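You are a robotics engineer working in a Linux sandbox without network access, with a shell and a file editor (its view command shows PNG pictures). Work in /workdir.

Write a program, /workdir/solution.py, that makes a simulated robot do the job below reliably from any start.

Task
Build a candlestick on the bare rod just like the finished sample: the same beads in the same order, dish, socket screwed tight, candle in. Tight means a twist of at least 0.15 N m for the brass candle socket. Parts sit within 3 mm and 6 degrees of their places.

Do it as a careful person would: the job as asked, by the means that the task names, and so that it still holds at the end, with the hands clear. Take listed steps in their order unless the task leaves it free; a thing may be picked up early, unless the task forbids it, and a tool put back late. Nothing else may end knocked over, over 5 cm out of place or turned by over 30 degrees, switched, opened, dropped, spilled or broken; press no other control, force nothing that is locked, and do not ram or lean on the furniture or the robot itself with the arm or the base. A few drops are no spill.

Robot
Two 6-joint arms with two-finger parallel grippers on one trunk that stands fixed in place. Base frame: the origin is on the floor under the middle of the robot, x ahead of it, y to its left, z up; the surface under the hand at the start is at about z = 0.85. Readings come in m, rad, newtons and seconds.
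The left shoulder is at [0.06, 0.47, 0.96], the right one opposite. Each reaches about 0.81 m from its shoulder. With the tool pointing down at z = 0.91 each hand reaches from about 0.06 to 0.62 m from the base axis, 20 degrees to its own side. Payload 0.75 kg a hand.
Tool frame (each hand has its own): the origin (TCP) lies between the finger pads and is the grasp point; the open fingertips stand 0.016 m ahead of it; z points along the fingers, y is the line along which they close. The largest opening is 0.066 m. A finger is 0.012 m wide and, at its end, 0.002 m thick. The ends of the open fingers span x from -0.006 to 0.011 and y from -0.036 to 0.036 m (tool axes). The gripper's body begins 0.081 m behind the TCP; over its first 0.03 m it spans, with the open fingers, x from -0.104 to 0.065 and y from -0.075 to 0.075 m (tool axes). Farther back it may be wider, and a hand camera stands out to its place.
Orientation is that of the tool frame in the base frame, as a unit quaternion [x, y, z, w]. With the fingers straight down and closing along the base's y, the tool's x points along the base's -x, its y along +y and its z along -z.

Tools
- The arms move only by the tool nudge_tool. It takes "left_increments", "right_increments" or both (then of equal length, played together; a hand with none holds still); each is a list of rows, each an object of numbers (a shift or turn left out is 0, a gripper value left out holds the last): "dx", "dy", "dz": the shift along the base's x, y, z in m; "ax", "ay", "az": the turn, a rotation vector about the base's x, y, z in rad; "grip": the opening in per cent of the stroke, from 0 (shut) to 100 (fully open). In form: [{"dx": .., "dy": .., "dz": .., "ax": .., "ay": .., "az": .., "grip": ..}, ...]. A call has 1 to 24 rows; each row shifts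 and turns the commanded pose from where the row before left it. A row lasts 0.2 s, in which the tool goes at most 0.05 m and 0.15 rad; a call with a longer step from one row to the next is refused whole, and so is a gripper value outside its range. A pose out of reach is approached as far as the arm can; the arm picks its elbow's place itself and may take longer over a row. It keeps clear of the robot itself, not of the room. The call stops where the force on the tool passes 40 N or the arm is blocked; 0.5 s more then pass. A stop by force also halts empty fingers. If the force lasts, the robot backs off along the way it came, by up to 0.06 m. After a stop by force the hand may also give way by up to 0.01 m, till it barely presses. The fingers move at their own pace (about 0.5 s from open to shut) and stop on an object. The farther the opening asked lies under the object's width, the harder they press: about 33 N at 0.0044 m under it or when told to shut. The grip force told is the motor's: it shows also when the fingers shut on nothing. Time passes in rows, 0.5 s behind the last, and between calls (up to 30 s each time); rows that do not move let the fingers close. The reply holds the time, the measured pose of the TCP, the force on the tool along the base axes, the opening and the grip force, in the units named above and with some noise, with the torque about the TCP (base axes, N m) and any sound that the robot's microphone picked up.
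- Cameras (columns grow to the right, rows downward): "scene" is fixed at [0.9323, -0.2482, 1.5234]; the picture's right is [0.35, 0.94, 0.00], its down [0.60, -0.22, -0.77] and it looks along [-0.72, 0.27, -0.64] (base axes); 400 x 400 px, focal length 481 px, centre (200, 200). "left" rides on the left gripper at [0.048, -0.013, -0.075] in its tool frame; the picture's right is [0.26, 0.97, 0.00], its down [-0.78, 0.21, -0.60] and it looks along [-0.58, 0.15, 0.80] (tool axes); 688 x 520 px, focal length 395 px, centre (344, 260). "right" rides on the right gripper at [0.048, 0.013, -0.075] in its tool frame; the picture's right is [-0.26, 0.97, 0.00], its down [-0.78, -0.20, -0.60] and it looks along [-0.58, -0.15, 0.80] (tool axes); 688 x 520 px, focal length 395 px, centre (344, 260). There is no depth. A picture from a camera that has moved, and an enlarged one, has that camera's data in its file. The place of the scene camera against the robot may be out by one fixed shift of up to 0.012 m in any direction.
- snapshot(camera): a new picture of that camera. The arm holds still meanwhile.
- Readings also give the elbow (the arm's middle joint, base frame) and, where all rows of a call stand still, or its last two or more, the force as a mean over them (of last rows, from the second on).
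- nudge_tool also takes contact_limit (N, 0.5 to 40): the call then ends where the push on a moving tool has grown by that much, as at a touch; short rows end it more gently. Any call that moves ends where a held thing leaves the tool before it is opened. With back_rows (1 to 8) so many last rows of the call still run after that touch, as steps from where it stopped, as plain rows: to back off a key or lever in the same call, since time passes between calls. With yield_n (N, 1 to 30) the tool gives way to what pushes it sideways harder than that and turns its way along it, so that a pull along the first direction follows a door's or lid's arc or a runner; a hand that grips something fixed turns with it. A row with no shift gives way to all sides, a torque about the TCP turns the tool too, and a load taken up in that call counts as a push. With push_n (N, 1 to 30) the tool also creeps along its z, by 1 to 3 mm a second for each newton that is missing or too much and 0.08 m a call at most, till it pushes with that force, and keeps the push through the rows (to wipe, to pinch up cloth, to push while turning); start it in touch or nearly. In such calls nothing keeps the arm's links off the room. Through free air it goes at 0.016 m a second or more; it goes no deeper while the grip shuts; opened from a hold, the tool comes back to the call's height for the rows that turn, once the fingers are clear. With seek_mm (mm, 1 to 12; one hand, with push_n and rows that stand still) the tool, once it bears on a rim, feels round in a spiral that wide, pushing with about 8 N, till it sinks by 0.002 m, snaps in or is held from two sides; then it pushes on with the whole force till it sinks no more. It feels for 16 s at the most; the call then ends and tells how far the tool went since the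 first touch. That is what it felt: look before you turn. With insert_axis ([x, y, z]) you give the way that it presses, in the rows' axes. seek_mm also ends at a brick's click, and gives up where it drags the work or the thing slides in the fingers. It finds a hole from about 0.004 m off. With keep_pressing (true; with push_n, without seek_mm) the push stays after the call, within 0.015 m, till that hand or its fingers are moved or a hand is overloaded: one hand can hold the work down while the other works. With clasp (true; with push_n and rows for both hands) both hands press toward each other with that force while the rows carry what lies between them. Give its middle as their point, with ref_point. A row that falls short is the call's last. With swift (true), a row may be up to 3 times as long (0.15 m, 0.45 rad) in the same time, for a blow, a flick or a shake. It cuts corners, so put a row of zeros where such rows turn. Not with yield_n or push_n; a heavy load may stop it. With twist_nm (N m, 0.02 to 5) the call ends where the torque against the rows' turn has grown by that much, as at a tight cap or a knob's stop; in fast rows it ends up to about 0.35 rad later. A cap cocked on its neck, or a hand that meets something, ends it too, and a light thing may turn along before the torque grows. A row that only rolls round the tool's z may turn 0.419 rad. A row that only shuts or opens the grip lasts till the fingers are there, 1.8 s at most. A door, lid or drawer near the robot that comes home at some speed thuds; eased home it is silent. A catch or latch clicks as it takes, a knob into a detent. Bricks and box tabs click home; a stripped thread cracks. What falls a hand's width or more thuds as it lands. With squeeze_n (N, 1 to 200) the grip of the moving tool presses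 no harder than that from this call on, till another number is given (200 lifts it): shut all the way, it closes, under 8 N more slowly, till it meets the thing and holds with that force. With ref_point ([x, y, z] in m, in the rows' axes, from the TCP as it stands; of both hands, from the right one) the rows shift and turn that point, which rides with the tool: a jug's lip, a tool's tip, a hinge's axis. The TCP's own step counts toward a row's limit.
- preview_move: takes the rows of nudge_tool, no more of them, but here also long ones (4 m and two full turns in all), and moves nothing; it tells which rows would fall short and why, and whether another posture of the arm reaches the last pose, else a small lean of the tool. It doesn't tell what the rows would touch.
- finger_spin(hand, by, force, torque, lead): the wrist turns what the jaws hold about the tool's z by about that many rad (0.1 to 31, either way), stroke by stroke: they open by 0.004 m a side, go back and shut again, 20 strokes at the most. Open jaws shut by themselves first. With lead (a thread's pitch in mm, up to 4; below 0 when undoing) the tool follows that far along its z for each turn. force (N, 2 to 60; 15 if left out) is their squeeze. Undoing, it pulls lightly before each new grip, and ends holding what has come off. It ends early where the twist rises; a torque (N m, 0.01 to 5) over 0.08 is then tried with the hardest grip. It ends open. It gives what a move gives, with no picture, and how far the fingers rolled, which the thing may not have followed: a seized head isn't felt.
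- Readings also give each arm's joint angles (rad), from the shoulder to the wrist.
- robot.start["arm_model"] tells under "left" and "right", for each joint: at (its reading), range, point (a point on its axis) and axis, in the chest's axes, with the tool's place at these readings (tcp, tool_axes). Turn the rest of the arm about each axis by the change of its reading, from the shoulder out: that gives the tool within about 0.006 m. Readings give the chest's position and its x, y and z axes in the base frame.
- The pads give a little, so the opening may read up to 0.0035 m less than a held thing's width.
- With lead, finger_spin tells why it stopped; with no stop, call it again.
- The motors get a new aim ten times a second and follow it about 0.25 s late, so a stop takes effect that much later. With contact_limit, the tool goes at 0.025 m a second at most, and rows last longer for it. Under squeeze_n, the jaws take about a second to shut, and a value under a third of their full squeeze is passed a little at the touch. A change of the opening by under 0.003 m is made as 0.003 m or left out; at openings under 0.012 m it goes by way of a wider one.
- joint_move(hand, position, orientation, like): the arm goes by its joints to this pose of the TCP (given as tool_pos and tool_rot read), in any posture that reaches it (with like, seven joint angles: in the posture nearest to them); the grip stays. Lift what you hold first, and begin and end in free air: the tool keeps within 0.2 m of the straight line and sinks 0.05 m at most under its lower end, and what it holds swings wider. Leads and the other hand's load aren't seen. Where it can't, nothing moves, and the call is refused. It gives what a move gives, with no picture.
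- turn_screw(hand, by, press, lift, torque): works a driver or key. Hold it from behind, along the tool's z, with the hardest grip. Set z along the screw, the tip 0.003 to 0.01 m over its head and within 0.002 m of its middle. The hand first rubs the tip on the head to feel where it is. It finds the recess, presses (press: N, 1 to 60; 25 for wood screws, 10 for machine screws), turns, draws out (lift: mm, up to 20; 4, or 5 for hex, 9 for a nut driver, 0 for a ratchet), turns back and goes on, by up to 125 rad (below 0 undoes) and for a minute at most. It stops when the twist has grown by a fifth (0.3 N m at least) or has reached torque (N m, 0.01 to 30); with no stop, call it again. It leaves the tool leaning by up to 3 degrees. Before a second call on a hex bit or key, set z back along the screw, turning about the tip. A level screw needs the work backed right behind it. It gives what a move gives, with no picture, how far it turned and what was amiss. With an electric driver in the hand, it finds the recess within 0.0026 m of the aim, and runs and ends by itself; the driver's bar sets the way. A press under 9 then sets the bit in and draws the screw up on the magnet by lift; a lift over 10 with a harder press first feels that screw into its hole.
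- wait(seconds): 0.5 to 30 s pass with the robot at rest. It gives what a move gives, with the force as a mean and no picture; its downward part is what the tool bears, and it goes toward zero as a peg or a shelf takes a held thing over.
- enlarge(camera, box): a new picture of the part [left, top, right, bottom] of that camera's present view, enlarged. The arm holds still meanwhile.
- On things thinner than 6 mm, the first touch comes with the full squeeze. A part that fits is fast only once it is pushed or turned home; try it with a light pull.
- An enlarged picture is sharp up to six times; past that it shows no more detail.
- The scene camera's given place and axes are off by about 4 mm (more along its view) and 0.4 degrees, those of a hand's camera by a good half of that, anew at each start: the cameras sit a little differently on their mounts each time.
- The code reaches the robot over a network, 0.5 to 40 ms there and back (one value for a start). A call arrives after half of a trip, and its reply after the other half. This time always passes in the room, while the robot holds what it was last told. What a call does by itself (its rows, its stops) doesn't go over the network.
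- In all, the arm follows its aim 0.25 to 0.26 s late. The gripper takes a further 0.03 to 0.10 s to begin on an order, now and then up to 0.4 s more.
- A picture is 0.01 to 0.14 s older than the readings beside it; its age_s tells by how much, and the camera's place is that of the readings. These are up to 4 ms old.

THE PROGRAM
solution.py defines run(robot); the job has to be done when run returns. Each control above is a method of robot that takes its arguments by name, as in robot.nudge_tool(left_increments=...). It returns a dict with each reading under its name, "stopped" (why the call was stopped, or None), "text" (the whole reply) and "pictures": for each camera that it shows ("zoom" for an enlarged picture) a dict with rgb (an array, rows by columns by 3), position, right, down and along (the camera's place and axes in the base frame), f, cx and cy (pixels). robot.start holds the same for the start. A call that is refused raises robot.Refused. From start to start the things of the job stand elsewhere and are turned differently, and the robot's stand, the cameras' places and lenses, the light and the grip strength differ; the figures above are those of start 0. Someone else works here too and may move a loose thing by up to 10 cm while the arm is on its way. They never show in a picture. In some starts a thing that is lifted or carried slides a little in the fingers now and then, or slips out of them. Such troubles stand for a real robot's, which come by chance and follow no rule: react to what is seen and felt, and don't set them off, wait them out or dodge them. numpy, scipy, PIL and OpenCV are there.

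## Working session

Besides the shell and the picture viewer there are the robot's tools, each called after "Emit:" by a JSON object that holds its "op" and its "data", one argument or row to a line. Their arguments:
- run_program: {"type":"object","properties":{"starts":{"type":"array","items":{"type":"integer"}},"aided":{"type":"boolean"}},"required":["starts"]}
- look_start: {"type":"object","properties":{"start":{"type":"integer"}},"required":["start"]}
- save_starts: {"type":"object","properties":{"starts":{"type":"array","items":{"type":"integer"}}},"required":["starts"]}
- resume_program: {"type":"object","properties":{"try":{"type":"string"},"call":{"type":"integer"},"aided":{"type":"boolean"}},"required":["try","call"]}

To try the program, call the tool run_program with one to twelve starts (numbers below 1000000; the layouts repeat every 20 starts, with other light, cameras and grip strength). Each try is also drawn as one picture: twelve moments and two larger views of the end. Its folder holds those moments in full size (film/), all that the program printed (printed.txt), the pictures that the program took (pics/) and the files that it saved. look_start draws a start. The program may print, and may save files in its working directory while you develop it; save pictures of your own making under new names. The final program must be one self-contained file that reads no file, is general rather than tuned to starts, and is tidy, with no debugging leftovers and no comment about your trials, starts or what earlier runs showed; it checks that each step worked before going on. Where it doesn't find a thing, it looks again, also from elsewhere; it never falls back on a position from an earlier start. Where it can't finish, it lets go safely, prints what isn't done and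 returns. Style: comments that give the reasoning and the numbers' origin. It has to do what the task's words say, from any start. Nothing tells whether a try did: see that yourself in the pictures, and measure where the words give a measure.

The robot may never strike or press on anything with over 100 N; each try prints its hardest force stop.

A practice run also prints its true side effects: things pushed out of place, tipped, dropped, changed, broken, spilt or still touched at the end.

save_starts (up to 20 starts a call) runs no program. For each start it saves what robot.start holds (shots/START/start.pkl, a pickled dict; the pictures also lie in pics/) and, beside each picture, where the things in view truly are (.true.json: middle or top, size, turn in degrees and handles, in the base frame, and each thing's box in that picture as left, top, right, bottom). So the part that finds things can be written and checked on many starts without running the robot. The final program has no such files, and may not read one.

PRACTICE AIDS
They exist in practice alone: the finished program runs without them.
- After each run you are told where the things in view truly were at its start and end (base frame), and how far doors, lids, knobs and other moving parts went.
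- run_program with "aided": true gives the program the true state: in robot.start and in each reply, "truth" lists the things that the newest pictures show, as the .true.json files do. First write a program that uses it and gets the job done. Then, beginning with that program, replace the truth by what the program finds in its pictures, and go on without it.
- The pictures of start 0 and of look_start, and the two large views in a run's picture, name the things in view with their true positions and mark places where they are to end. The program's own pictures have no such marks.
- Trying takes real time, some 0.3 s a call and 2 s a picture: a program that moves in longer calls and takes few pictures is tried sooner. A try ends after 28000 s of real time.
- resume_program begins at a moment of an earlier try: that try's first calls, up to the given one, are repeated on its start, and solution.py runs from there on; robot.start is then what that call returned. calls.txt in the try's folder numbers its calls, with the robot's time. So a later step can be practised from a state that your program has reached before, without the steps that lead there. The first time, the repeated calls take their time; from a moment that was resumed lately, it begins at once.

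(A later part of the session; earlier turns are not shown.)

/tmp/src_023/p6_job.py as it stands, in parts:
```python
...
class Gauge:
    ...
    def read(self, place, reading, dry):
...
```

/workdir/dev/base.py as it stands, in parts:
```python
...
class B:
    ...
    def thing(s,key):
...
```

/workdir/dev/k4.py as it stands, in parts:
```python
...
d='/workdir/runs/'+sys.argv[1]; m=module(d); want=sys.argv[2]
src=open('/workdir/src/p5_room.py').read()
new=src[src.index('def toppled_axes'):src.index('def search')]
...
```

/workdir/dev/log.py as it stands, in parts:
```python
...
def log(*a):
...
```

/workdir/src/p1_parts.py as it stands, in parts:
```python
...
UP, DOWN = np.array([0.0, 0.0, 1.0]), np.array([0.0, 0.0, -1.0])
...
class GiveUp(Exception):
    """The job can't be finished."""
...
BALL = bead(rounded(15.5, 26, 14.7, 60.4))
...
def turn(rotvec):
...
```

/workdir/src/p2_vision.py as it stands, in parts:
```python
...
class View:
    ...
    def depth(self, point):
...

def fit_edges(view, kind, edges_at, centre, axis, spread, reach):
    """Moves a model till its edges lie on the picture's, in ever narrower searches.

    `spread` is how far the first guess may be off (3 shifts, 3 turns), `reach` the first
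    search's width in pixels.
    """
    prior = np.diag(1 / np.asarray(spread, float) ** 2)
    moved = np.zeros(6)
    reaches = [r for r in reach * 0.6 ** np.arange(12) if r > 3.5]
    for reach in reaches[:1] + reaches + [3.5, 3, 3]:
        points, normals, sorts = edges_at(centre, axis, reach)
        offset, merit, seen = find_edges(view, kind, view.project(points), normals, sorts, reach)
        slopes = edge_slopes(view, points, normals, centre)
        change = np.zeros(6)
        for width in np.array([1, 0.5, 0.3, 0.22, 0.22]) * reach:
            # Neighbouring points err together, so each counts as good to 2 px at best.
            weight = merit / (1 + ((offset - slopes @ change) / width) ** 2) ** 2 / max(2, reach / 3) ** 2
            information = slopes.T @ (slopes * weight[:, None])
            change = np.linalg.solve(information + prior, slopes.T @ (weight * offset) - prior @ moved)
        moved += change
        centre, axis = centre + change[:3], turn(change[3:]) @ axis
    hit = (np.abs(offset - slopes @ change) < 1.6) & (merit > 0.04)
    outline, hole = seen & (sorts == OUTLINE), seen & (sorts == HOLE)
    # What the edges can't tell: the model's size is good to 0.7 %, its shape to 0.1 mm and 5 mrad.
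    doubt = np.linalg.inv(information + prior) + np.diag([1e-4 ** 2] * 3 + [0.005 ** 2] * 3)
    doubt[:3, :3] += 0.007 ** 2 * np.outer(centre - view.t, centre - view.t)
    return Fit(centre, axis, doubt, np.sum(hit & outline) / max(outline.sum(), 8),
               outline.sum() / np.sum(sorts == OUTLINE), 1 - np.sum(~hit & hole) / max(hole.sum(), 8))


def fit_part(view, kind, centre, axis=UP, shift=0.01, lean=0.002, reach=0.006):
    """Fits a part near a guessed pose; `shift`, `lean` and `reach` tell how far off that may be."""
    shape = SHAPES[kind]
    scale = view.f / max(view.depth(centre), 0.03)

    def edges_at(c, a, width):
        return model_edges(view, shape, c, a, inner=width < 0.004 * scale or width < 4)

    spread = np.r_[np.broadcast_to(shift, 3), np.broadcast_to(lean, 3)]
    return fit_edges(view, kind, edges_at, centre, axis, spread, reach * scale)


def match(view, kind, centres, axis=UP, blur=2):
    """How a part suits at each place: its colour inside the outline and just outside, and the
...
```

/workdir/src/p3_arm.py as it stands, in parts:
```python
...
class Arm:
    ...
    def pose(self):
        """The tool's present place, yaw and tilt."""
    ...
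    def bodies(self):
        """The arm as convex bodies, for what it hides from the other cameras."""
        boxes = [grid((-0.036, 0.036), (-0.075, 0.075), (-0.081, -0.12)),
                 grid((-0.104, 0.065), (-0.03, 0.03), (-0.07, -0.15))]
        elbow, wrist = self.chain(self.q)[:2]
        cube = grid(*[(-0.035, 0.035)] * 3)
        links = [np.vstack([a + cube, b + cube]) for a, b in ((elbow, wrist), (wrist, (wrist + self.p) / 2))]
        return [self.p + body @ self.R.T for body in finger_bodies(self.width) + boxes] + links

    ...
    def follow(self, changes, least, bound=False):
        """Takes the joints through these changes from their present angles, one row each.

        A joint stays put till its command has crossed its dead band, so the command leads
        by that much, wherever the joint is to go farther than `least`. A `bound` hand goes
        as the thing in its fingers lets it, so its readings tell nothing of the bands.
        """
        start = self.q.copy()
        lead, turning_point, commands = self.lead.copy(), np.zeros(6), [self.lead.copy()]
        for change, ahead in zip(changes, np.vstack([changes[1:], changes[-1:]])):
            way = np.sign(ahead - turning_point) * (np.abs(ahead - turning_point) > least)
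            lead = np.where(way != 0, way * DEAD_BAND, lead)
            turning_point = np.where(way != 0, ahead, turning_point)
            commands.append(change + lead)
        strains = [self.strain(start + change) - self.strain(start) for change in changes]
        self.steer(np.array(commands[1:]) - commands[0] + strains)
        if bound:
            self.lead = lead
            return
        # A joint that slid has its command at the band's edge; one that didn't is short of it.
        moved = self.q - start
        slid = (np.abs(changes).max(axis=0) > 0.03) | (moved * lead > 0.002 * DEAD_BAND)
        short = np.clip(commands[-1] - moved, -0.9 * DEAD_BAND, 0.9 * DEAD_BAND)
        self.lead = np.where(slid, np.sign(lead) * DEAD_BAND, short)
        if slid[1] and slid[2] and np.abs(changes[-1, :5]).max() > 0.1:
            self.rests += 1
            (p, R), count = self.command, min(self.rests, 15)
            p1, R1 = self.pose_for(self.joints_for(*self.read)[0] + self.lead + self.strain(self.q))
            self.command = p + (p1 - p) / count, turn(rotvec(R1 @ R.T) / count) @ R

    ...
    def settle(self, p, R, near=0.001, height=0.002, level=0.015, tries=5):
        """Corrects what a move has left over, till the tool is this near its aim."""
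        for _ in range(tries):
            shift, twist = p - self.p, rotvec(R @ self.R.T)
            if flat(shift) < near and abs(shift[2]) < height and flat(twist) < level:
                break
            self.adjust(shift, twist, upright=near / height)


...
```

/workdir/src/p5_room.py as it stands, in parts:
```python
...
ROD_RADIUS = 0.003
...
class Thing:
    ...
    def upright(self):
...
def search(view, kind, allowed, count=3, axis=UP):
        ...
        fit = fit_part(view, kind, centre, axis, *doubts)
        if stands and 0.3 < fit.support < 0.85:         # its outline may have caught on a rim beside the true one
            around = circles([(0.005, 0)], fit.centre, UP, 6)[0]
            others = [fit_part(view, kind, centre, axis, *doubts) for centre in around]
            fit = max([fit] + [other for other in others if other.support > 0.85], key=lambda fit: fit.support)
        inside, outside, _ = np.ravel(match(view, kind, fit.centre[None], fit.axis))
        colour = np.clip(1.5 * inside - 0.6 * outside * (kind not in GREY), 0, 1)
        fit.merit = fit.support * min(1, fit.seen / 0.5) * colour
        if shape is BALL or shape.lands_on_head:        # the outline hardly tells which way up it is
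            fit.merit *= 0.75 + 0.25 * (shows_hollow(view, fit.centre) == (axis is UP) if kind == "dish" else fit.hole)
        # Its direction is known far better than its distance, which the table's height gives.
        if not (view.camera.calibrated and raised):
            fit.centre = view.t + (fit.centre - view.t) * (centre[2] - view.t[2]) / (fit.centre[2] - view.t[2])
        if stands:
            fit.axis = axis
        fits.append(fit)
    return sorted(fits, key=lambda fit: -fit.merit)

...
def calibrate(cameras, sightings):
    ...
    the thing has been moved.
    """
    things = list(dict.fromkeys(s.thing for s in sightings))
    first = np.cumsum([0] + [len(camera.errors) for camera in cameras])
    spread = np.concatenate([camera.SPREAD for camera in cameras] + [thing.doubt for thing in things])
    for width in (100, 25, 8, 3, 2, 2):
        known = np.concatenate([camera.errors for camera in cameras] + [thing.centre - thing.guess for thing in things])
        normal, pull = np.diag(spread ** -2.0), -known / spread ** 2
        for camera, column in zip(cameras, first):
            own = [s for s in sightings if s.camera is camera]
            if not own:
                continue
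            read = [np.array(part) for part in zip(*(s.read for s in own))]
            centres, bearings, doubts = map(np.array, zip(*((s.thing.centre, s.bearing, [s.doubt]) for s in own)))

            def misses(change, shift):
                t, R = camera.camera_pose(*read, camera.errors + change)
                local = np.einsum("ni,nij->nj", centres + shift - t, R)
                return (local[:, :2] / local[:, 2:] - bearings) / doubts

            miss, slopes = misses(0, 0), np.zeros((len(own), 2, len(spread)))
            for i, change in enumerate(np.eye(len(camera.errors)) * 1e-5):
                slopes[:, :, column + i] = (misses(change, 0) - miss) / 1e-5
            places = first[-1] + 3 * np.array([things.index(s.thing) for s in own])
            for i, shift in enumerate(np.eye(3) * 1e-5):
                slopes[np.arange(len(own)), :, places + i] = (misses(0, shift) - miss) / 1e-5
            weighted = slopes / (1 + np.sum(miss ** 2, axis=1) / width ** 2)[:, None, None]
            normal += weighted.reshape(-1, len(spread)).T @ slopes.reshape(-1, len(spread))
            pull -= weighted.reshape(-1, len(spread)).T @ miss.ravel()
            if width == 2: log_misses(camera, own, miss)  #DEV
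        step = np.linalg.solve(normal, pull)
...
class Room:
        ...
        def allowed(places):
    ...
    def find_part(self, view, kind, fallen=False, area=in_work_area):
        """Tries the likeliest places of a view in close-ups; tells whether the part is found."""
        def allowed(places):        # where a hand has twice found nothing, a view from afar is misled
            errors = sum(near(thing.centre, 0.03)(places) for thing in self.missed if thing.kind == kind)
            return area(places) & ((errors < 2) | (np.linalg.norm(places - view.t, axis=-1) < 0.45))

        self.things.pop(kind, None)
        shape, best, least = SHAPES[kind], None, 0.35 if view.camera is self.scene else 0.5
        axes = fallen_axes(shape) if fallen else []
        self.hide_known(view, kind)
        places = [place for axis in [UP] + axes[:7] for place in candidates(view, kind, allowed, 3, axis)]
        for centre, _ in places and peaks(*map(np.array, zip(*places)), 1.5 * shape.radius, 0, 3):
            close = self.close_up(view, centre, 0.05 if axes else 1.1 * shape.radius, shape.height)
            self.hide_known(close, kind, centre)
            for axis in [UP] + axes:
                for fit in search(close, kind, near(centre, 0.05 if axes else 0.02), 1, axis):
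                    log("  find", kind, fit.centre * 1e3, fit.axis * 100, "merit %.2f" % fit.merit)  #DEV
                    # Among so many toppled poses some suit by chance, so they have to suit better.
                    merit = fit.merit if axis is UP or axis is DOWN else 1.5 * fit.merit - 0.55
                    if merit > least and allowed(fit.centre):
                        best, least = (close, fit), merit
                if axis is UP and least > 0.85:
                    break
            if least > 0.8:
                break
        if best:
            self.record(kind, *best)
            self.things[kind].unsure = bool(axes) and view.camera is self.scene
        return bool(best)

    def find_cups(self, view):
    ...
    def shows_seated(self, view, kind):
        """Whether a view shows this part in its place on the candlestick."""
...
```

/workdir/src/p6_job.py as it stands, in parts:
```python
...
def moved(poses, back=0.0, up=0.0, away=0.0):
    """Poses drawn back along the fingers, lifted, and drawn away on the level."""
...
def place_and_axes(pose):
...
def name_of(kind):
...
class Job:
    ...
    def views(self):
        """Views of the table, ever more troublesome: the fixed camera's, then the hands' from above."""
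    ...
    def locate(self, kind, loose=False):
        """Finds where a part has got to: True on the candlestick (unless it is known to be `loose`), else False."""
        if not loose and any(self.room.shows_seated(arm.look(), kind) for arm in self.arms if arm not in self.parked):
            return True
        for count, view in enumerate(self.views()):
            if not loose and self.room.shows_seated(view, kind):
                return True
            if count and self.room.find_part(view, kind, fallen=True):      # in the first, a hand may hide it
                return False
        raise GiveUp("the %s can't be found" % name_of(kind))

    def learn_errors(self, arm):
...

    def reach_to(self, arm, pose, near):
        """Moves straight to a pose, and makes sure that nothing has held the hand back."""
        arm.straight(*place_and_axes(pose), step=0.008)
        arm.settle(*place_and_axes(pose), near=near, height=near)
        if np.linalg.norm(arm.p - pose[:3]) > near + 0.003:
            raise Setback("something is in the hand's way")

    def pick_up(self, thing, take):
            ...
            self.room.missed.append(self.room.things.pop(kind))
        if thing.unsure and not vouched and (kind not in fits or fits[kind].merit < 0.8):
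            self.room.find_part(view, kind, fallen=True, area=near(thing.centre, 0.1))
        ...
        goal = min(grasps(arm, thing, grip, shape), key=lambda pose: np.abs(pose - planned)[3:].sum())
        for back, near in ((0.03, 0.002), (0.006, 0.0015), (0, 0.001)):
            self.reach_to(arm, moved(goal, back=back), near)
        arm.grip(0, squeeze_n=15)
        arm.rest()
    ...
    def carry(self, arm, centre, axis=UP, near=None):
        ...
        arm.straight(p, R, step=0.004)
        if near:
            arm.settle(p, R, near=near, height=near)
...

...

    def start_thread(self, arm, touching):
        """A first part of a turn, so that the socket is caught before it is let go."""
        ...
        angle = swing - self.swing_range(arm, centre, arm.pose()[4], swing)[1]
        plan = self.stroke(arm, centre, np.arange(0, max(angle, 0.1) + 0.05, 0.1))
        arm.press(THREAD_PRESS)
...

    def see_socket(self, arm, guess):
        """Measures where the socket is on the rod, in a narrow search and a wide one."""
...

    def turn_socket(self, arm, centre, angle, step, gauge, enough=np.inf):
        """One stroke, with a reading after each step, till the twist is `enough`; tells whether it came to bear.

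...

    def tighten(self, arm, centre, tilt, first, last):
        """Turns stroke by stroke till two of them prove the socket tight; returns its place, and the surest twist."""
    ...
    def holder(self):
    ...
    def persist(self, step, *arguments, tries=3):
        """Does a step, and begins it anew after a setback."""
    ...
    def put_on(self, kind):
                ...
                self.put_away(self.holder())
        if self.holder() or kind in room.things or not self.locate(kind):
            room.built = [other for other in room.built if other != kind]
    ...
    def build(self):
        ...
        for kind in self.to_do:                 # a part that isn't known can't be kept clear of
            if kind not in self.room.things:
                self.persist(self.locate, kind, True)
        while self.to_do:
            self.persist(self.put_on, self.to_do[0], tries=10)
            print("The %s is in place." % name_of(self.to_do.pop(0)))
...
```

```bash
cd /workdir && cat > /tmp/mer.py <<'E'
import glob,re,collections
best=collections.defaultdict(list)
for d in sorted(glob.glob('runs/04[0-3]_*')+glob.glob('runs/03[5-9]_*')):
    try: L=open(d+'/log.txt').read().split('\n')
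    except: continue
    m={}
    for l in L:
        if l.startswith('order'): break
        g=re.match(r'  find (\w+) .*merit ([\d.]+)',l)
        if g and g[1]!='foot': m[g[1]]=max(m.get(g[1],0),float(g[2]))
    for k,v in m.items(): best[k].append((v,d[5:]))
for k,v in best.items(): print(k,len(v),sorted(v)[:6])
E
python3 /tmp/mer.py; cat dev/mk.sh dev/final.sh dev/sum.sh; cat src/p7_run.py src/p0_head.py
```

```text
teal 61 [(0.94, '042_start18'), (0.95, '037_start45'), (0.95, '038_start54'), (0.95, '038_start55'), (0.95, '041_start40'), (0.95, '043_start73')]
green 61 [(0.39, '043_start74'), (0.95, '041_start59'), (0.96, '040_start53'), (0.96, '041_start61'), (0.96, '043_start69'), (0.97, '035_start49')]
blue 60 [(0.94, '041_start61'), (0.97, '037_start43'), (0.97, '037_start48'), (0.97, '038_start43'), (0.97, '038_start50'), (0.97, '038_start53')]
purple 60 [(0.97, '041_start61'), (0.98, '038_start52'), (0.98, '043_start67'), (0.99, '038_start50'), (0.99, '041_start64'), (0.99, '043_start70')]
red 61 [(0.91, '043_start75'), (0.95, '038_start55'), (0.95, '041_start59'), (0.95, '043_start77'), (0.96, '038_start50'), (0.96, '042_start59')]
pink 61 [(0.95, '036_start18'), (0.95, '037_start44'), (0.95, '037_start48'), (0.95, '039_start44'), (0.95, '040_start44'), (0.95, '041_start63')]
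orange 61 [(0.98, '043_start67'), (0.98, '043_start70'), (0.99, '037_start41'), (0.99, '037_start44'), (0.99, '037_start46'), (0.99, '037_start49')]
yellow 61 [(0.85, '038_start54'), (0.86, '041_start59'), (0.89, '042_start4'), (0.89, '042_start65'), (0.9, '037_start43'), (0.9, '038_start43')]
black 61 [(0.21, '041_start59'), (0.81, '042_start66'), (0.81, '043_start66'), (0.89, '042_start65'), (0.89, '043_start69'), (0.91, '035_start49')]
candle 61 [(0.11, '041_start59'), (0.36, '043_start74'), (0.75, '042_start59'), (0.87, '037_start43'), (0.87, '038_start43'), (0.88, '038_start53')]
socket 61 [(0.81, '041_start59'), (0.83, '038_start50'), (0.87, '041_start58'), (0.89, '041_start60'), (0.89, '041_start62'), (0.89, '042_start62')]
dish 60 [(0.72, '042_start65'), (0.76, '037_start44'), (0.76, '042_start44'), (0.77, '040_start44'), (0.77, '043_start68'), (0.78, '041_start64')]
#!/bin/bash
cd /workdir; cat src/p*.py dev/log.py dev/rec.py "$@" > solution.py; python3 -m py_compile solution.py
#!/bin/bash
cd /workdir; python3 - <<'P'
import glob,re
parts=[''.join(l for l in open(f) if '#DEV' not in l).strip('\n') for f in sorted(glob.glob('src/p*.py'))]
text=parts[0]
for p in parts[1:]: text+=('\n\n' if text.endswith('"""') else '\n\n\n')+p
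open('solution.py','w').write(text+'\n')
P
python3 -m py_compile solution.py; wc solution.py
#!/bin/bash
for d in /workdir/runs/$1_*; do echo -n "== $(basename $d): "; grep -E "SETBACK|DONE|^real|Error|^<run_path>.*GiveUp|relay|no way|^screw|SCREWED" $d/log.txt | sed -E 's/DONE ([a-z]{2})[a-z]* .*/\1/; s/SETBACK put_on/SB/' | tr '\n' ';' | cut -c1-1100; echo; grep -E "Stopped|Not conf|EXC" $d/printed.txt; done


def run(robot):
    job = Job(robot)
    try:
        job.build()
    except Exception as reason:         # whatever has gone wrong, the hands have to come clear
        import traceback; log(traceback.format_exc())  #DEV
        print("Stopped: %s. Not done: %s." % (reason, ", ".join(map(name_of, job.to_do))))
        job.clear_hands()
    job.wind_up()
    if job.twist and job.twist >= TIGHT:
        print("The socket is tight: at least %.3f N m." % job.twist)
    elif job.twist:
        print("Not confirmed: the socket is as tight as the fingers can turn it; only %.3f N m are sure." % job.twist)
"""Builds a candlestick like the sample: beads, dish, socket screwed tight, candle.

1. The fixed camera finds the things on the table, by colour and by their fitted outlines.
2. The arms' readings are off by more than a bead's hole allows. So each hand looks at the
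   beads from several postures, and the errors of both arms and all cameras are solved for.
3. A hand camera reads the order of the beads from the sample.
4. Each part is looked at again, picked up, measured in the fingers against the rod's tip,
   lowered on, and then seen to sit in its place.
5. One hand holds the foot down while the other screws the socket on in strokes, till the
   wrist's readings prove the twist.

A step that fails is begun anew from a fresh look, with the part wherever it has got to.
Lengths are in m, angles in rad and forces in N, unless said otherwise.
"""
```

```bash
cd /workdir && cp -r src /tmp/src_043 && python3 - <<'E'
import sys; sys.path.insert(0,'dev'); from ed import *
f='src/p6_job.py'
sub(f,'''        for back, near in ((0.03, 0.002), (0.006, 0.0015), (0, 0.001)):
            self.reach_to(arm, moved(goal, back=back), near)''','''        for back, leeway in ((0.03, 0.002), (0.006, 0.0015), (0, 0.001)):
            self.reach_to(arm, moved(goal, back=back), leeway)''')
sub(f,'''    def reach_to(self, arm, pose, near):''','''    def reach_to(self, arm, pose, leeway):''')
sub(f,'''        arm.settle(*place_and_axes(pose), near=near, height=near)
        if np.linalg.norm(arm.p - pose[:3]) > near + 0.003:''','''        arm.settle(*place_and_axes(pose), leeway, height=leeway)
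        if np.linalg.norm(arm.p - pose[:3]) > leeway + 0.003:''')
sub(f,'''        for count, view in enumerate(self.views()):
            if not loose and self.room.shows_seated(view, kind):
                return True
            if count and self.room.find_part(view, kind, fallen=True):      # in the first, a hand may hide it
                return False
        raise GiveUp("the %s can't be found" % name_of(kind))
''','''        doubtful = []           # these count only if no view shows anything better
        for count, view in enumerate(self.views()):
            if not loose and self.room.shows_seated(view, kind):
                return True
            if count and self.room.find_part(view, kind, fallen=True):      # in the first, a hand may hide it
                if self.room.knows(kind):
                    return False
                doubtful.append(self.room.things.pop(kind))
        if not doubtful:
            raise GiveUp("the %s can't be found" % name_of(kind))
        self.room.things[kind] = max(doubtful, key=lambda thing: thing.merit)
        return False
''')
sub(f,'''        if thing.unsure and not vouched and (kind not in fits or fits[kind].merit < 0.8):''',
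'''        if thing.unsure and not vouched and not (thing.upright() and kind in fits and fits[kind].merit > 0.8):''')
sub(f,'''        if self.holder() or kind in room.things or not self.locate(kind):''',
'''        if self.holder() or room.knows(kind) or not self.locate(kind, loose=kind in room.things):''')
sub(f,'''            if kind not in self.room.things:
                self.persist(self.locate, kind, True)''','''            if not self.room.knows(kind):
                self.persist(self.locate, kind, True)''')
f='src/p5_room.py'
sub(f,'''                    # Among so many toppled poses some suit by chance, so they have to suit better.
                    merit = fit.merit if axis is UP or axis is DOWN else 1.5 * fit.merit - 0.55
                    if merit > least and allowed(fit.centre):
                        best, least = (close, fit), merit
''','''                    if axis is not UP and axis is not DOWN:     # of so many toppled poses some suit by chance
                        fit.merit = 1.5 * fit.merit - 0.55
                    if fit.merit > least and allowed(fit.centre):
                        best, least = (close, fit), fit.merit
''')
sub(f,'''            self.things[kind].unsure = bool(axes) and view.camera is self.scene
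        return bool(best)
''','''            self.things[kind].unsure = bool(axes) and view.depth(best[1].centre) > 0.25
        return bool(best)

    def knows(self, kind):
        """Whether a part has been seen clearly: it then has a merit of over 0.7, and clutter up to 0.4."""
        return kind in self.things and self.things[kind].merit > 0.6
''')
sub(f,'''        if shape is BALL or shape.lands_on_head:        # the outline hardly tells which way up it is
''','''        # The outline hardly tells which way up it is; a hole does, once it is 6 px wide.
        if shape.lands_on_head or shape is BALL and ROD_RADIUS * view.f > 3 * view.depth(centre):
''')
f='src/p3_arm.py'
sub(f,'''        links = [np.vstack([a + cube, b + cube]) for a, b in ((elbow, wrist), (wrist, (wrist + self.p) / 2))]
''','''        joints = self.shoulder, elbow, wrist, (wrist + self.p) / 2
        links = [np.vstack([a + cube, b + cube]) for a, b in zip(joints, joints[1:])]
''')
E
grep -n "near=\|, near\b\|(near\b\| near)" src/*.py | cut -c1-150; grep -n "lands_on_head" src/*.py
```

```text
src/p3_arm.py:362:    def line_up(self, p, R, near=0.0008, tries=6):
src/p3_arm.py:371:    def settle(self, p, R, near=0.001, height=0.002, level=0.015, tries=5):
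src/p5_room.py:363:            fits = search(close, "foot", near(centre, 0.035), 2)
src/p5_room.py:372:            errors = sum(near(thing.centre, 0.03)(places) for thing in self.missed if thing.kind == kind)
src/p5_room.py:384:                for fit in search(close, kind, near(centre, 0.05 if axes else 0.02), 1, axis):
src/p5_room.py:444:        found = self.find_foot(view, level, other, near(foot.centre, 0.13), least=0.3)
src/p5_room.py:488:                for fit in search(view, kind, near(thing.centre, 0.06 if rough else 0.015), 1, thing.axis):
src/p6_job.py:375:    def reach_to(self, arm, pose, near):
src/p6_job.py:378:        arm.settle(*place_and_axes(pose), near=near, height=near)
src/p6_job.py:401:        for back, near in ((0.03, 0.002), (0.006, 0.0015), (0, 0.001)):
src/p6_job.py:402:            self.reach_to(arm, moved(goal, back=back), near)
src/p6_job.py:436:            self.carry(arm, place.centre + gap * UP, axis, near=0.002)
src/p6_job.py:536:            self.carry(arm, place, near=0.003)
src/p6_job.py:547:    def carry(self, arm, centre, axis=UP, near=None):
src/p6_job.py:552:            arm.settle(p, R, near=near, height=near)
src/p6_job.py:710:            arm.settle(*place_and_axes(at_socket(centre, arm.heading(centre) + first, tilt)), near=0.001, height=0.0015)
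src/p1_parts.py:49:        self.lands_on_head = self.profile[-1, 0] > 0.01 and not self.reversible
src/p5_room.py:89:    return [DOWN] * bool(shape.lands_on_head) + [axis for lean in leans for axis in leaning(lean)]
src/p5_room.py:121:        if shape is BALL or shape.lands_on_head:        # the outline hardly tells which way up it isTraceback (most recent call last):
  File "<stdin>", line 3, in <module>
  File "/workdir/dev/ed.py", line 2, in sub
    f='/workdir/src/'+f; s=open(f).read(); assert s.count(a)==1,(f,a,s.count(a)); open(f,'w').write(s.replace(a,b))
                           ~~~~^^^
FileNotFoundError: [Errno 2] No such file or directory: '/workdir/src/src/p6_job.py'
```

```bash
cd /workdir && python3 - <<'E'
import sys,re; sys.path.insert(0,'dev'); from ed import *
for f in ('src/p3_arm.py','src/p6_job.py'):
    s=open(f).read()
    for a,b in (('near=near, height=near','leeway, height=leeway'),('near=0.001, height=0.0015','height=0.0015'),('near=','leeway='),(', near):',', leeway):'),('back, near in','back, leeway in'),('back=back), near)','back=back), leeway)'),('> near + ','> leeway + '),('if near:','if leeway:'),('< near:','< leeway:'),('< near and','< leeway and'),('upright=near /','upright=leeway /')):
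        s=s.replace(a,b)
    open(f,'w').write(s)
f='p6_job.py'
sub(f,'''        for count, view in enumerate(self.views()):
            if not loose and self.room.shows_seated(view, kind):
                return True
            if count and self.room.find_part(view, kind, fallen=True):      # in the first, a hand may hide it
                return False
        raise GiveUp("the %s can't be found" % name_of(kind))
''','''        doubtful = []           # these count only if no view shows anything better
        for count, view in enumerate(self.views()):
            if not loose and self.room.shows_seated(view, kind):
                return True
            if count and self.room.find_part(view, kind, fallen=True):      # in the first, a hand may hide it
                if self.room.knows(kind):
                    return False
                doubtful.append(self.room.things.pop(kind))
        if not doubtful:
            raise GiveUp("the %s can't be found" % name_of(kind))
        self.room.things[kind] = max(doubtful, key=lambda thing: thing.merit)
        return False
''')
sub(f,'''        if thing.unsure and not vouched and (kind not in fits or fits[kind].merit < 0.8):''',
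'''        if thing.unsure and not vouched and not (thing.upright() and kind in fits and fits[kind].merit > 0.8):''')
sub(f,'''        if self.holder() or kind in room.things or not self.locate(kind):''',
'''        if self.holder() or room.knows(kind) or not self.locate(kind, loose=kind in room.things):''')
sub(f,'''            if kind not in self.room.things:
                self.persist(self.locate, kind, True)''','''            if not self.room.knows(kind):
                self.persist(self.locate, kind, True)''')
f='p5_room.py'
sub(f,'''                    # Among so many toppled poses some suit by chance, so they have to suit better.
                    merit = fit.merit if axis is UP or axis is DOWN else 1.5 * fit.merit - 0.55
                    if merit > least and allowed(fit.centre):
                        best, least = (close, fit), merit
''','''                    if axis is not UP and axis is not DOWN:     # of so many toppled poses some suit by chance
                        fit.merit = 1.5 * fit.merit - 0.55
                    if fit.merit > least and allowed(fit.centre):
                        best, least = (close, fit), fit.merit
''')
sub(f,'''            self.things[kind].unsure = bool(axes) and view.camera is self.scene
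        return bool(best)
''','''            self.things[kind].unsure = bool(axes) and view.depth(best[1].centre) > 0.25
        return bool(best)

    def knows(self, kind):
        """Whether a part has been seen clearly: it then has a merit of over 0.7, and clutter up to 0.4."""
        return kind in self.things and self.things[kind].merit > 0.6
''')
sub(f,'''        if shape is BALL or shape.lands_on_head:        # the outline hardly tells which way up it is
''','''        # The outline hardly tells which way up it is; a ball's hole does, once it is 6 px wide.
        if shape.lands_on_head or shape is BALL and ROD_RADIUS * view.f > 3 * view.depth(centre):
''')
f='p3_arm.py'
sub(f,'''        links = [np.vstack([a + cube, b + cube]) for a, b in ((elbow, wrist), (wrist, (wrist + self.p) / 2))]
''','''        joints = self.shoulder, elbow, wrist, (wrist + self.p) / 2
        links = [np.vstack([a + cube, b + cube]) for a, b in zip(joints, joints[1:])]
''')
E
grep -n "near\b" src/p3_arm.py src/p6_job.py | cut -c1-150; dev/final.sh; python3 dev/shadow.py; cat dev/shadow.py | head -30; sed -n 20,144p src/p1_parts.py
```

```text
src/p3_arm.py:373:        """Corrects what a move has left over, till the tool is this near its aim."""
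src/p6_job.py:400:            self.room.find_part(view, kind, fallen=True, area=near(thing.centre, 0.1))
  2347  15571 120407 solution.py
turn 137 shadows rotvec 
fit_edges 335 shadows moved 
calibrate 1199 shadows column 
follow 734 shadows moved 
start_thread 2118 shadows angle 
turn_socket 2141 shadows angle 
unused ['run', '__init__']
undefined set()
import ast,builtins,sys
src=open('/workdir/solution.py').read(); t=ast.parse(src)
top={n.name for n in t.body if isinstance(n,(ast.FunctionDef,ast.ClassDef))}
glob=set(top)|{x.id for n in t.body if isinstance(n,ast.Assign) for x in ast.walk(n) if isinstance(x,ast.Name) and isinstance(x.ctx,ast.Store)}|{a.asname or a.name for n in t.body if isinstance(n,(ast.Import,ast.ImportFrom)) for a in n.names}
for f in ast.walk(t):
    if isinstance(f,ast.FunctionDef):
        loc={a.arg for a in f.args.args}|{x.id for x in ast.walk(f) if isinstance(x,ast.Name) and isinstance(x.ctx,ast.Store)}
        called={x.func.id for x in ast.walk(f) if isinstance(x,ast.Call) and isinstance(x.func,ast.Name)}
        for n in sorted(loc&top): print(f.name,f.lineno,'shadows',n,'AND CALLS IT' if n in called else '')
used={x.id for x in ast.walk(t) if isinstance(x,ast.Name) and isinstance(x.ctx,ast.Load)}|{x.attr for x in ast.walk(t) if isinstance(x,ast.Attribute) and isinstance(x.ctx,ast.Load)}
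print('unused',[n for n in glob|{f.name for f in ast.walk(t) if isinstance(f,ast.FunctionDef)}|{x.attr for x in ast.walk(t) if isinstance(x,ast.Attribute) and isinstance(x.ctx,ast.Store)} if n not in used])
alln={x.id for x in ast.walk(t) if isinstance(x,ast.Name) and isinstance(x.ctx,ast.Store)}|{a.arg for x in ast.walk(t) if isinstance(x,ast.arguments) for a in x.args+([x.vararg] if x.vararg else [])+([x.kwarg] if x.kwarg else [])}|{f.name for f in ast.walk(t) if isinstance(f,ast.FunctionDef)}|{h.name for h in ast.walk(t) if isinstance(h,ast.ExceptHandler)}|glob|set(dir(builtins))
print('undefined',{x.id for x in ast.walk(t) if isinstance(x,ast.Name)}-alln)
class Lost(Setback):
    """The candlestick isn't where it was last seen."""


class GiveUp(Exception):
    """The job can't be finished."""


# ----------------------------------------------------------------------------------------
# The parts: all are solids of revolution. Sizes in mm, measured in close-up pictures.
# ----------------------------------------------------------------------------------------

class Shape:
    """A convex solid of revolution whose origin is the middle of its axis."""

    def __init__(self, profile, rings=(), grip=None, wall=None, side=0):
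        profile = np.array(profile, float) * MM
        self.height = profile[:, 1].max()
        self.radius = profile[:, 0].max()
        self.profile = profile - [0, self.height / 2]
        # Sharp circles inside the outline: radius, height, face (1 top, -1 bottom, 0 side), is a hole.
        self.rings = [(r * MM, z * MM - self.height / 2, face, hole) for r, z, face, hole in rings]
        # Height over its bottom at which the fingers take it.
        self.grip = self.height / 2 if grip is None else grip * MM
        # They close on the whole of it, or on its wall at their left (1) or right (-1) side.
        self.width, self.side = wall * MM if side else 2 * self.radius, side
        self.aside = side * (self.radius - self.width / 2)
        self.reversible = np.allclose(self.profile[::-1] * [1, -1], self.profile)
        self.rolls = self.height > self.radius      # a flatter part drops on a face
        self.lands_on_head = self.profile[-1, 0] > 0.01 and not self.reversible

    def rest(self, axis):
        """The height of its middle when it lies on the table with this axis."""
        return TABLE + np.max(self.profile @ [flat(axis), -axis[2]])


def rounded(radius, height, bulge, reach=90.0):
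    """Profile whose side is an elliptic arc that stands out by `bulge`."""
    a = np.radians(np.linspace(-reach, reach, 17))
    return np.c_[radius - bulge * (1 - np.cos(a)), height / 2 * (1 + np.sin(a) / np.sin(a[-1]))]


def bead(profile, grip=None):
    top = max(z for _, z in profile)
    return Shape(profile, [(3.6, top, 1, True), (3.6, 0, -1, True)], grip)


BALL = bead(rounded(15.5, 26, 14.7, 60.4))
RING = bead(rounded(24.45, 15, 6.9, 85))
DISH = [(27.4, 0), (27.85, 0.5), (27.85, 8.2)], [(3.5, 3, 1, False), (24.3, 8.2, 1, False), (27.85, 8.2, 0, False)]
# Taken by its wall, with one fingertip just over its floor, the dish needs less room.
DISH_BY_WALL = [Shape(*DISH, grip=10.8, wall=3.5, side=side) for side in (1, -1)]
SHAPES = {
    "teal": bead([(24.2, 0), (24.95, 0.7), (24.95, 8.9), (12.9, 20)], grip=4.5),
    "yellow": BALL, "green": BALL, "blue": BALL,
    "purple": RING, "red": RING,
    "pink": bead([(15.9, 0), (16.9, 1), (16.9, 20), (15.9, 21)]),
    "black": bead([(22.3, 0), (23.4, 1.1), (23.4, 10.9), (22.3, 12)]),
    "orange": bead([(11.9, 0), (22, 5.9), (22, 14.1), (11.9, 20)]),
    "dish": Shape(*DISH),
    "socket": Shape([(8.5, 0), (13.55, 6.2), (13.75, 30)],
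                    [(10.9, 28.8, 1, True), (4, 0, -1, True), (13.75, 30, 0, False), (13.55, 6.2, 0, False)], 18),
    "candle": Shape([(8.2, 0), (10.45, 2.3), (10.45, 68), (7.8, 76.3), (2.5, 80)], grip=40),
    "foot": Shape([(51.5, 0), (51.9, 2), (51.9, 14.9), (50.5, 17), (30, 22), (10, 24)]),
    "cup": Shape([(26, 0), (38.5, 83)]),
    "block": Shape([(30, 0), (30, 24)]),
}
BEADS = ("teal", "green", "blue", "purple", "red", "pink", "orange", "yellow", "black")
GREY = ("black", "foot")

# Colour of each kind once the table is balanced to white: ranges of hue (degrees),
# saturation and brightness, as they appear in sun and shade.
COLOURS = {
    "teal": ((160, 190), (0.22, 1), (0.12, 2)),
    "yellow": ((37, 56), (0.42, 1), (0.45, 2)),
    "green": ((90, 135), (0.2, 1), (0.12, 2)),
    "blue": ((212, 238), (0.28, 1), (0.15, 2)),
    "purple": ((248, 285), (0.18, 1), (0.15, 2)),
    "red": ((-6, 8), (0.35, 1), (0.25, 2)),
    "pink": ((-38, -11), (0.18, 1), (0.3, 2)),
    "orange": ((10, 23.5), (0.45, 1), (0.45, 2)),
    "black": (None, (0, 0.14), (0.1, 0.52)),
    "dish": ((185, 250), (0.04, 0.2), (0.2, 0.9)),
    "foot": (None, (0, 0.28), (0.2, 0.85)),
    "socket": ((30, 50), (0.55, 1), (0.12, 2)),
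    "rod": ((30, 52), (0.45, 1), (0.15, 2)),
    "far rod": ((30, 60), (0.15, 1), (0.15, 2)),        # two pixels wide, it blends with what is behind
    "candle": ((33, 62), (0.09, 0.33), (0.45, 2)),
    "cup": ((22, 34), (0.3, 0.8), (0.15, 0.95)),
    "block": ((28, 38), (0.33, 0.55), (0.35, 1.0)),
}


def grid(xs, ys, zs):
    return np.array(list(itertools.product(xs, ys, zs)), float)


def unit(v):
    v = np.asarray(v, float)
    return v / np.maximum(np.linalg.norm(v, axis=-1, keepdims=True), 1e-12)


def turn(rotvec):
    return Rotation.from_rotvec(rotvec).as_matrix()


def rotvec(R):
    return Rotation.from_matrix(R).as_rotvec()


def across(axis):
    """Two unit vectors at right angles to the axis and to each other."""
    e = unit(np.cross(axis, [1, 0, 0] if abs(axis[0]) < 0.9 else [0, 1, 0]))
    return e, np.cross(axis, e)


def angle(a, b):
    return float(np.arccos(np.clip(unit(a) @ unit(b), -1, 1)))


def flat(v):
    """Length of a vector's horizontal part."""
    return float(np.hypot(v[0], v[1]))
```

```bash
cd /workdir && python3 - <<'E'
import sys,re; sys.path.insert(0,'dev'); from ed import *
sub('p5_room.py','self.things[kind].merit > 0.6','self.things[kind].merit > 0.5')
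sub('p6_job.py','tries=10)','tries=12)')
sub('p1_parts.py','''def turn(rotvec):
    return Rotation.from_rotvec(rotvec).as_matrix()''','''def turn(vector):
    return Rotation.from_rotvec(vector).as_matrix()''')
s=open('src/p2_vision.py').read()
a=s.index('def fit_edges'); b=s.index('def fit_part')
s=s[:a]+s[a:b].replace('moved','so_far')+s[b:]
open('src/p2_vision.py','w').write(s)
s=open('src/p5_room.py').read()
s=s.replace('for camera, column in zip(cameras, first):','for camera, offset in zip(cameras, first):').replace('slopes[:, :, column + i]','slopes[:, :, offset + i]')
open('src/p5_room.py','w').write(s)
s=open('src/p3_arm.py').read()
s=s.replace('moved = self.q - start','gone = self.q - start').replace('(moved * lead >','(gone * lead >').replace('commands[-1] - moved,','commands[-1] - gone,')
open('src/p3_arm.py','w').write(s)
s=open('src/p6_job.py').read()
a=s.index('    def start_thread'); b=s.index('    def see_socket')
s=s[:a]+s[a:b].replace('angle = ','span = ').replace('max(angle,','max(span,')+s[b:]
a=s.index('    def turn_socket'); b=s.index('    def tighten')
s=s[:a]+re.sub(r'\bangle\b','span',s[a:b])+s[b:]
open('src/p6_job.py','w').write(s)
E
dev/final.sh; python3 dev/shadow.py; diff -r /tmp/src_043 src | grep '^>' | cut -c1-140; dev/mk.sh dev/e16.py
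```

```text
  2347  15571 120402 solution.py
unused ['__init__', 'run']
undefined set()
> def turn(vector):
>     return Rotation.from_rotvec(vector).as_matrix()
>     so_far = np.zeros(6)
>             change = np.linalg.solve(information + prior, slopes.T @ (weight * offset) - prior @ so_far)
>         so_far += change
>         joints = self.shoulder, elbow, wrist, (wrist + self.p) / 2
>         links = [np.vstack([a + cube, b + cube]) for a, b in zip(joints, joints[1:])]
>         gone = self.q - start
>         slid = (np.abs(changes).max(axis=0) > 0.03) | (gone * lead > 0.002 * DEAD_BAND)
>         short = np.clip(commands[-1] - gone, -0.9 * DEAD_BAND, 0.9 * DEAD_BAND)
>     def line_up(self, p, R, leeway=0.0008, tries=6):
>             if flat(shift) < leeway:
>     def settle(self, p, R, leeway=0.001, height=0.002, level=0.015, tries=5):
>             if flat(shift) < leeway and abs(shift[2]) < height and flat(twist) < level:
>             self.adjust(shift, twist, upright=leeway / height)
>         # The outline hardly tells which way up it is; a ball's hole does, once it is 6 px wide.
>         if shape.lands_on_head or shape is BALL and ROD_RADIUS * view.f > 3 * view.depth(centre):
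>         for camera, offset in zip(cameras, first):
>                 slopes[:, :, offset + i] = (misses(change, 0) - miss) / 1e-5
>                     if axis is not UP and axis is not DOWN:     # of so many toppled poses some suit by chance
>                         fit.merit = 1.5 * fit.merit - 0.55
>                     if fit.merit > least and allowed(fit.centre):
>                         best, least = (close, fit), fit.merit
>             self.things[kind].unsure = bool(axes) and view.depth(best[1].centre) > 0.25
> 
>     def knows(self, kind):
>         """Whether a part has been seen clearly: it then has a merit of over 0.7, and clutter up to 0.4."""
>         return kind in self.things and self.things[kind].merit > 0.5
>         doubtful = []           # these count only if no view shows anything better
>                 if self.room.knows(kind):
>                     return False
>                 doubtful.append(self.room.things.pop(kind))
>         if not doubtful:
>             raise GiveUp("the %s can't be found" % name_of(kind))
>         self.room.things[kind] = max(doubtful, key=lambda thing: thing.merit)
>         return False
>     def reach_to(self, arm, pose, leeway):
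>         arm.settle(*place_and_axes(pose), leeway, height=leeway)
>         if np.linalg.norm(arm.p - pose[:3]) > leeway + 0.003:
>         if thing.unsure and not vouched and not (thing.upright() and kind in fits and fits[kind].merit > 0.8):
>         for back, leeway in ((0.03, 0.002), (0.006, 0.0015), (0, 0.001)):
>             self.reach_to(arm, moved(goal, back=back), leeway)
>             self.carry(arm, place.centre + gap * UP, axis, leeway=0.002)
>             self.carry(arm, place, leeway=0.003)
>     def carry(self, arm, centre, axis=UP, leeway=None):
>         if leeway:
>             arm.settle(p, R, leeway, height=leeway)
>         span = swing - self.swing_range(arm, centre, arm.pose()[4], swing)[1]
>         plan = self.stroke(arm, centre, np.arange(0, max(span, 0.1) + 0.05, 0.1))
>     def turn_socket(self, arm, centre, span, step, gauge, enough=np.inf):
>         angles = np.linspace(0, span, 3 * round(span / step) + 1)     # three rows a step
>             arm.settle(*place_and_axes(at_socket(centre, arm.heading(centre) + first, tilt)), height=0.0015)
>         if self.holder() or room.knows(kind) or not self.locate(kind, loose=kind in room.things):
>             if not self.room.knows(kind):
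>             self.persist(self.put_on, self.to_do[0], tries=12)
```

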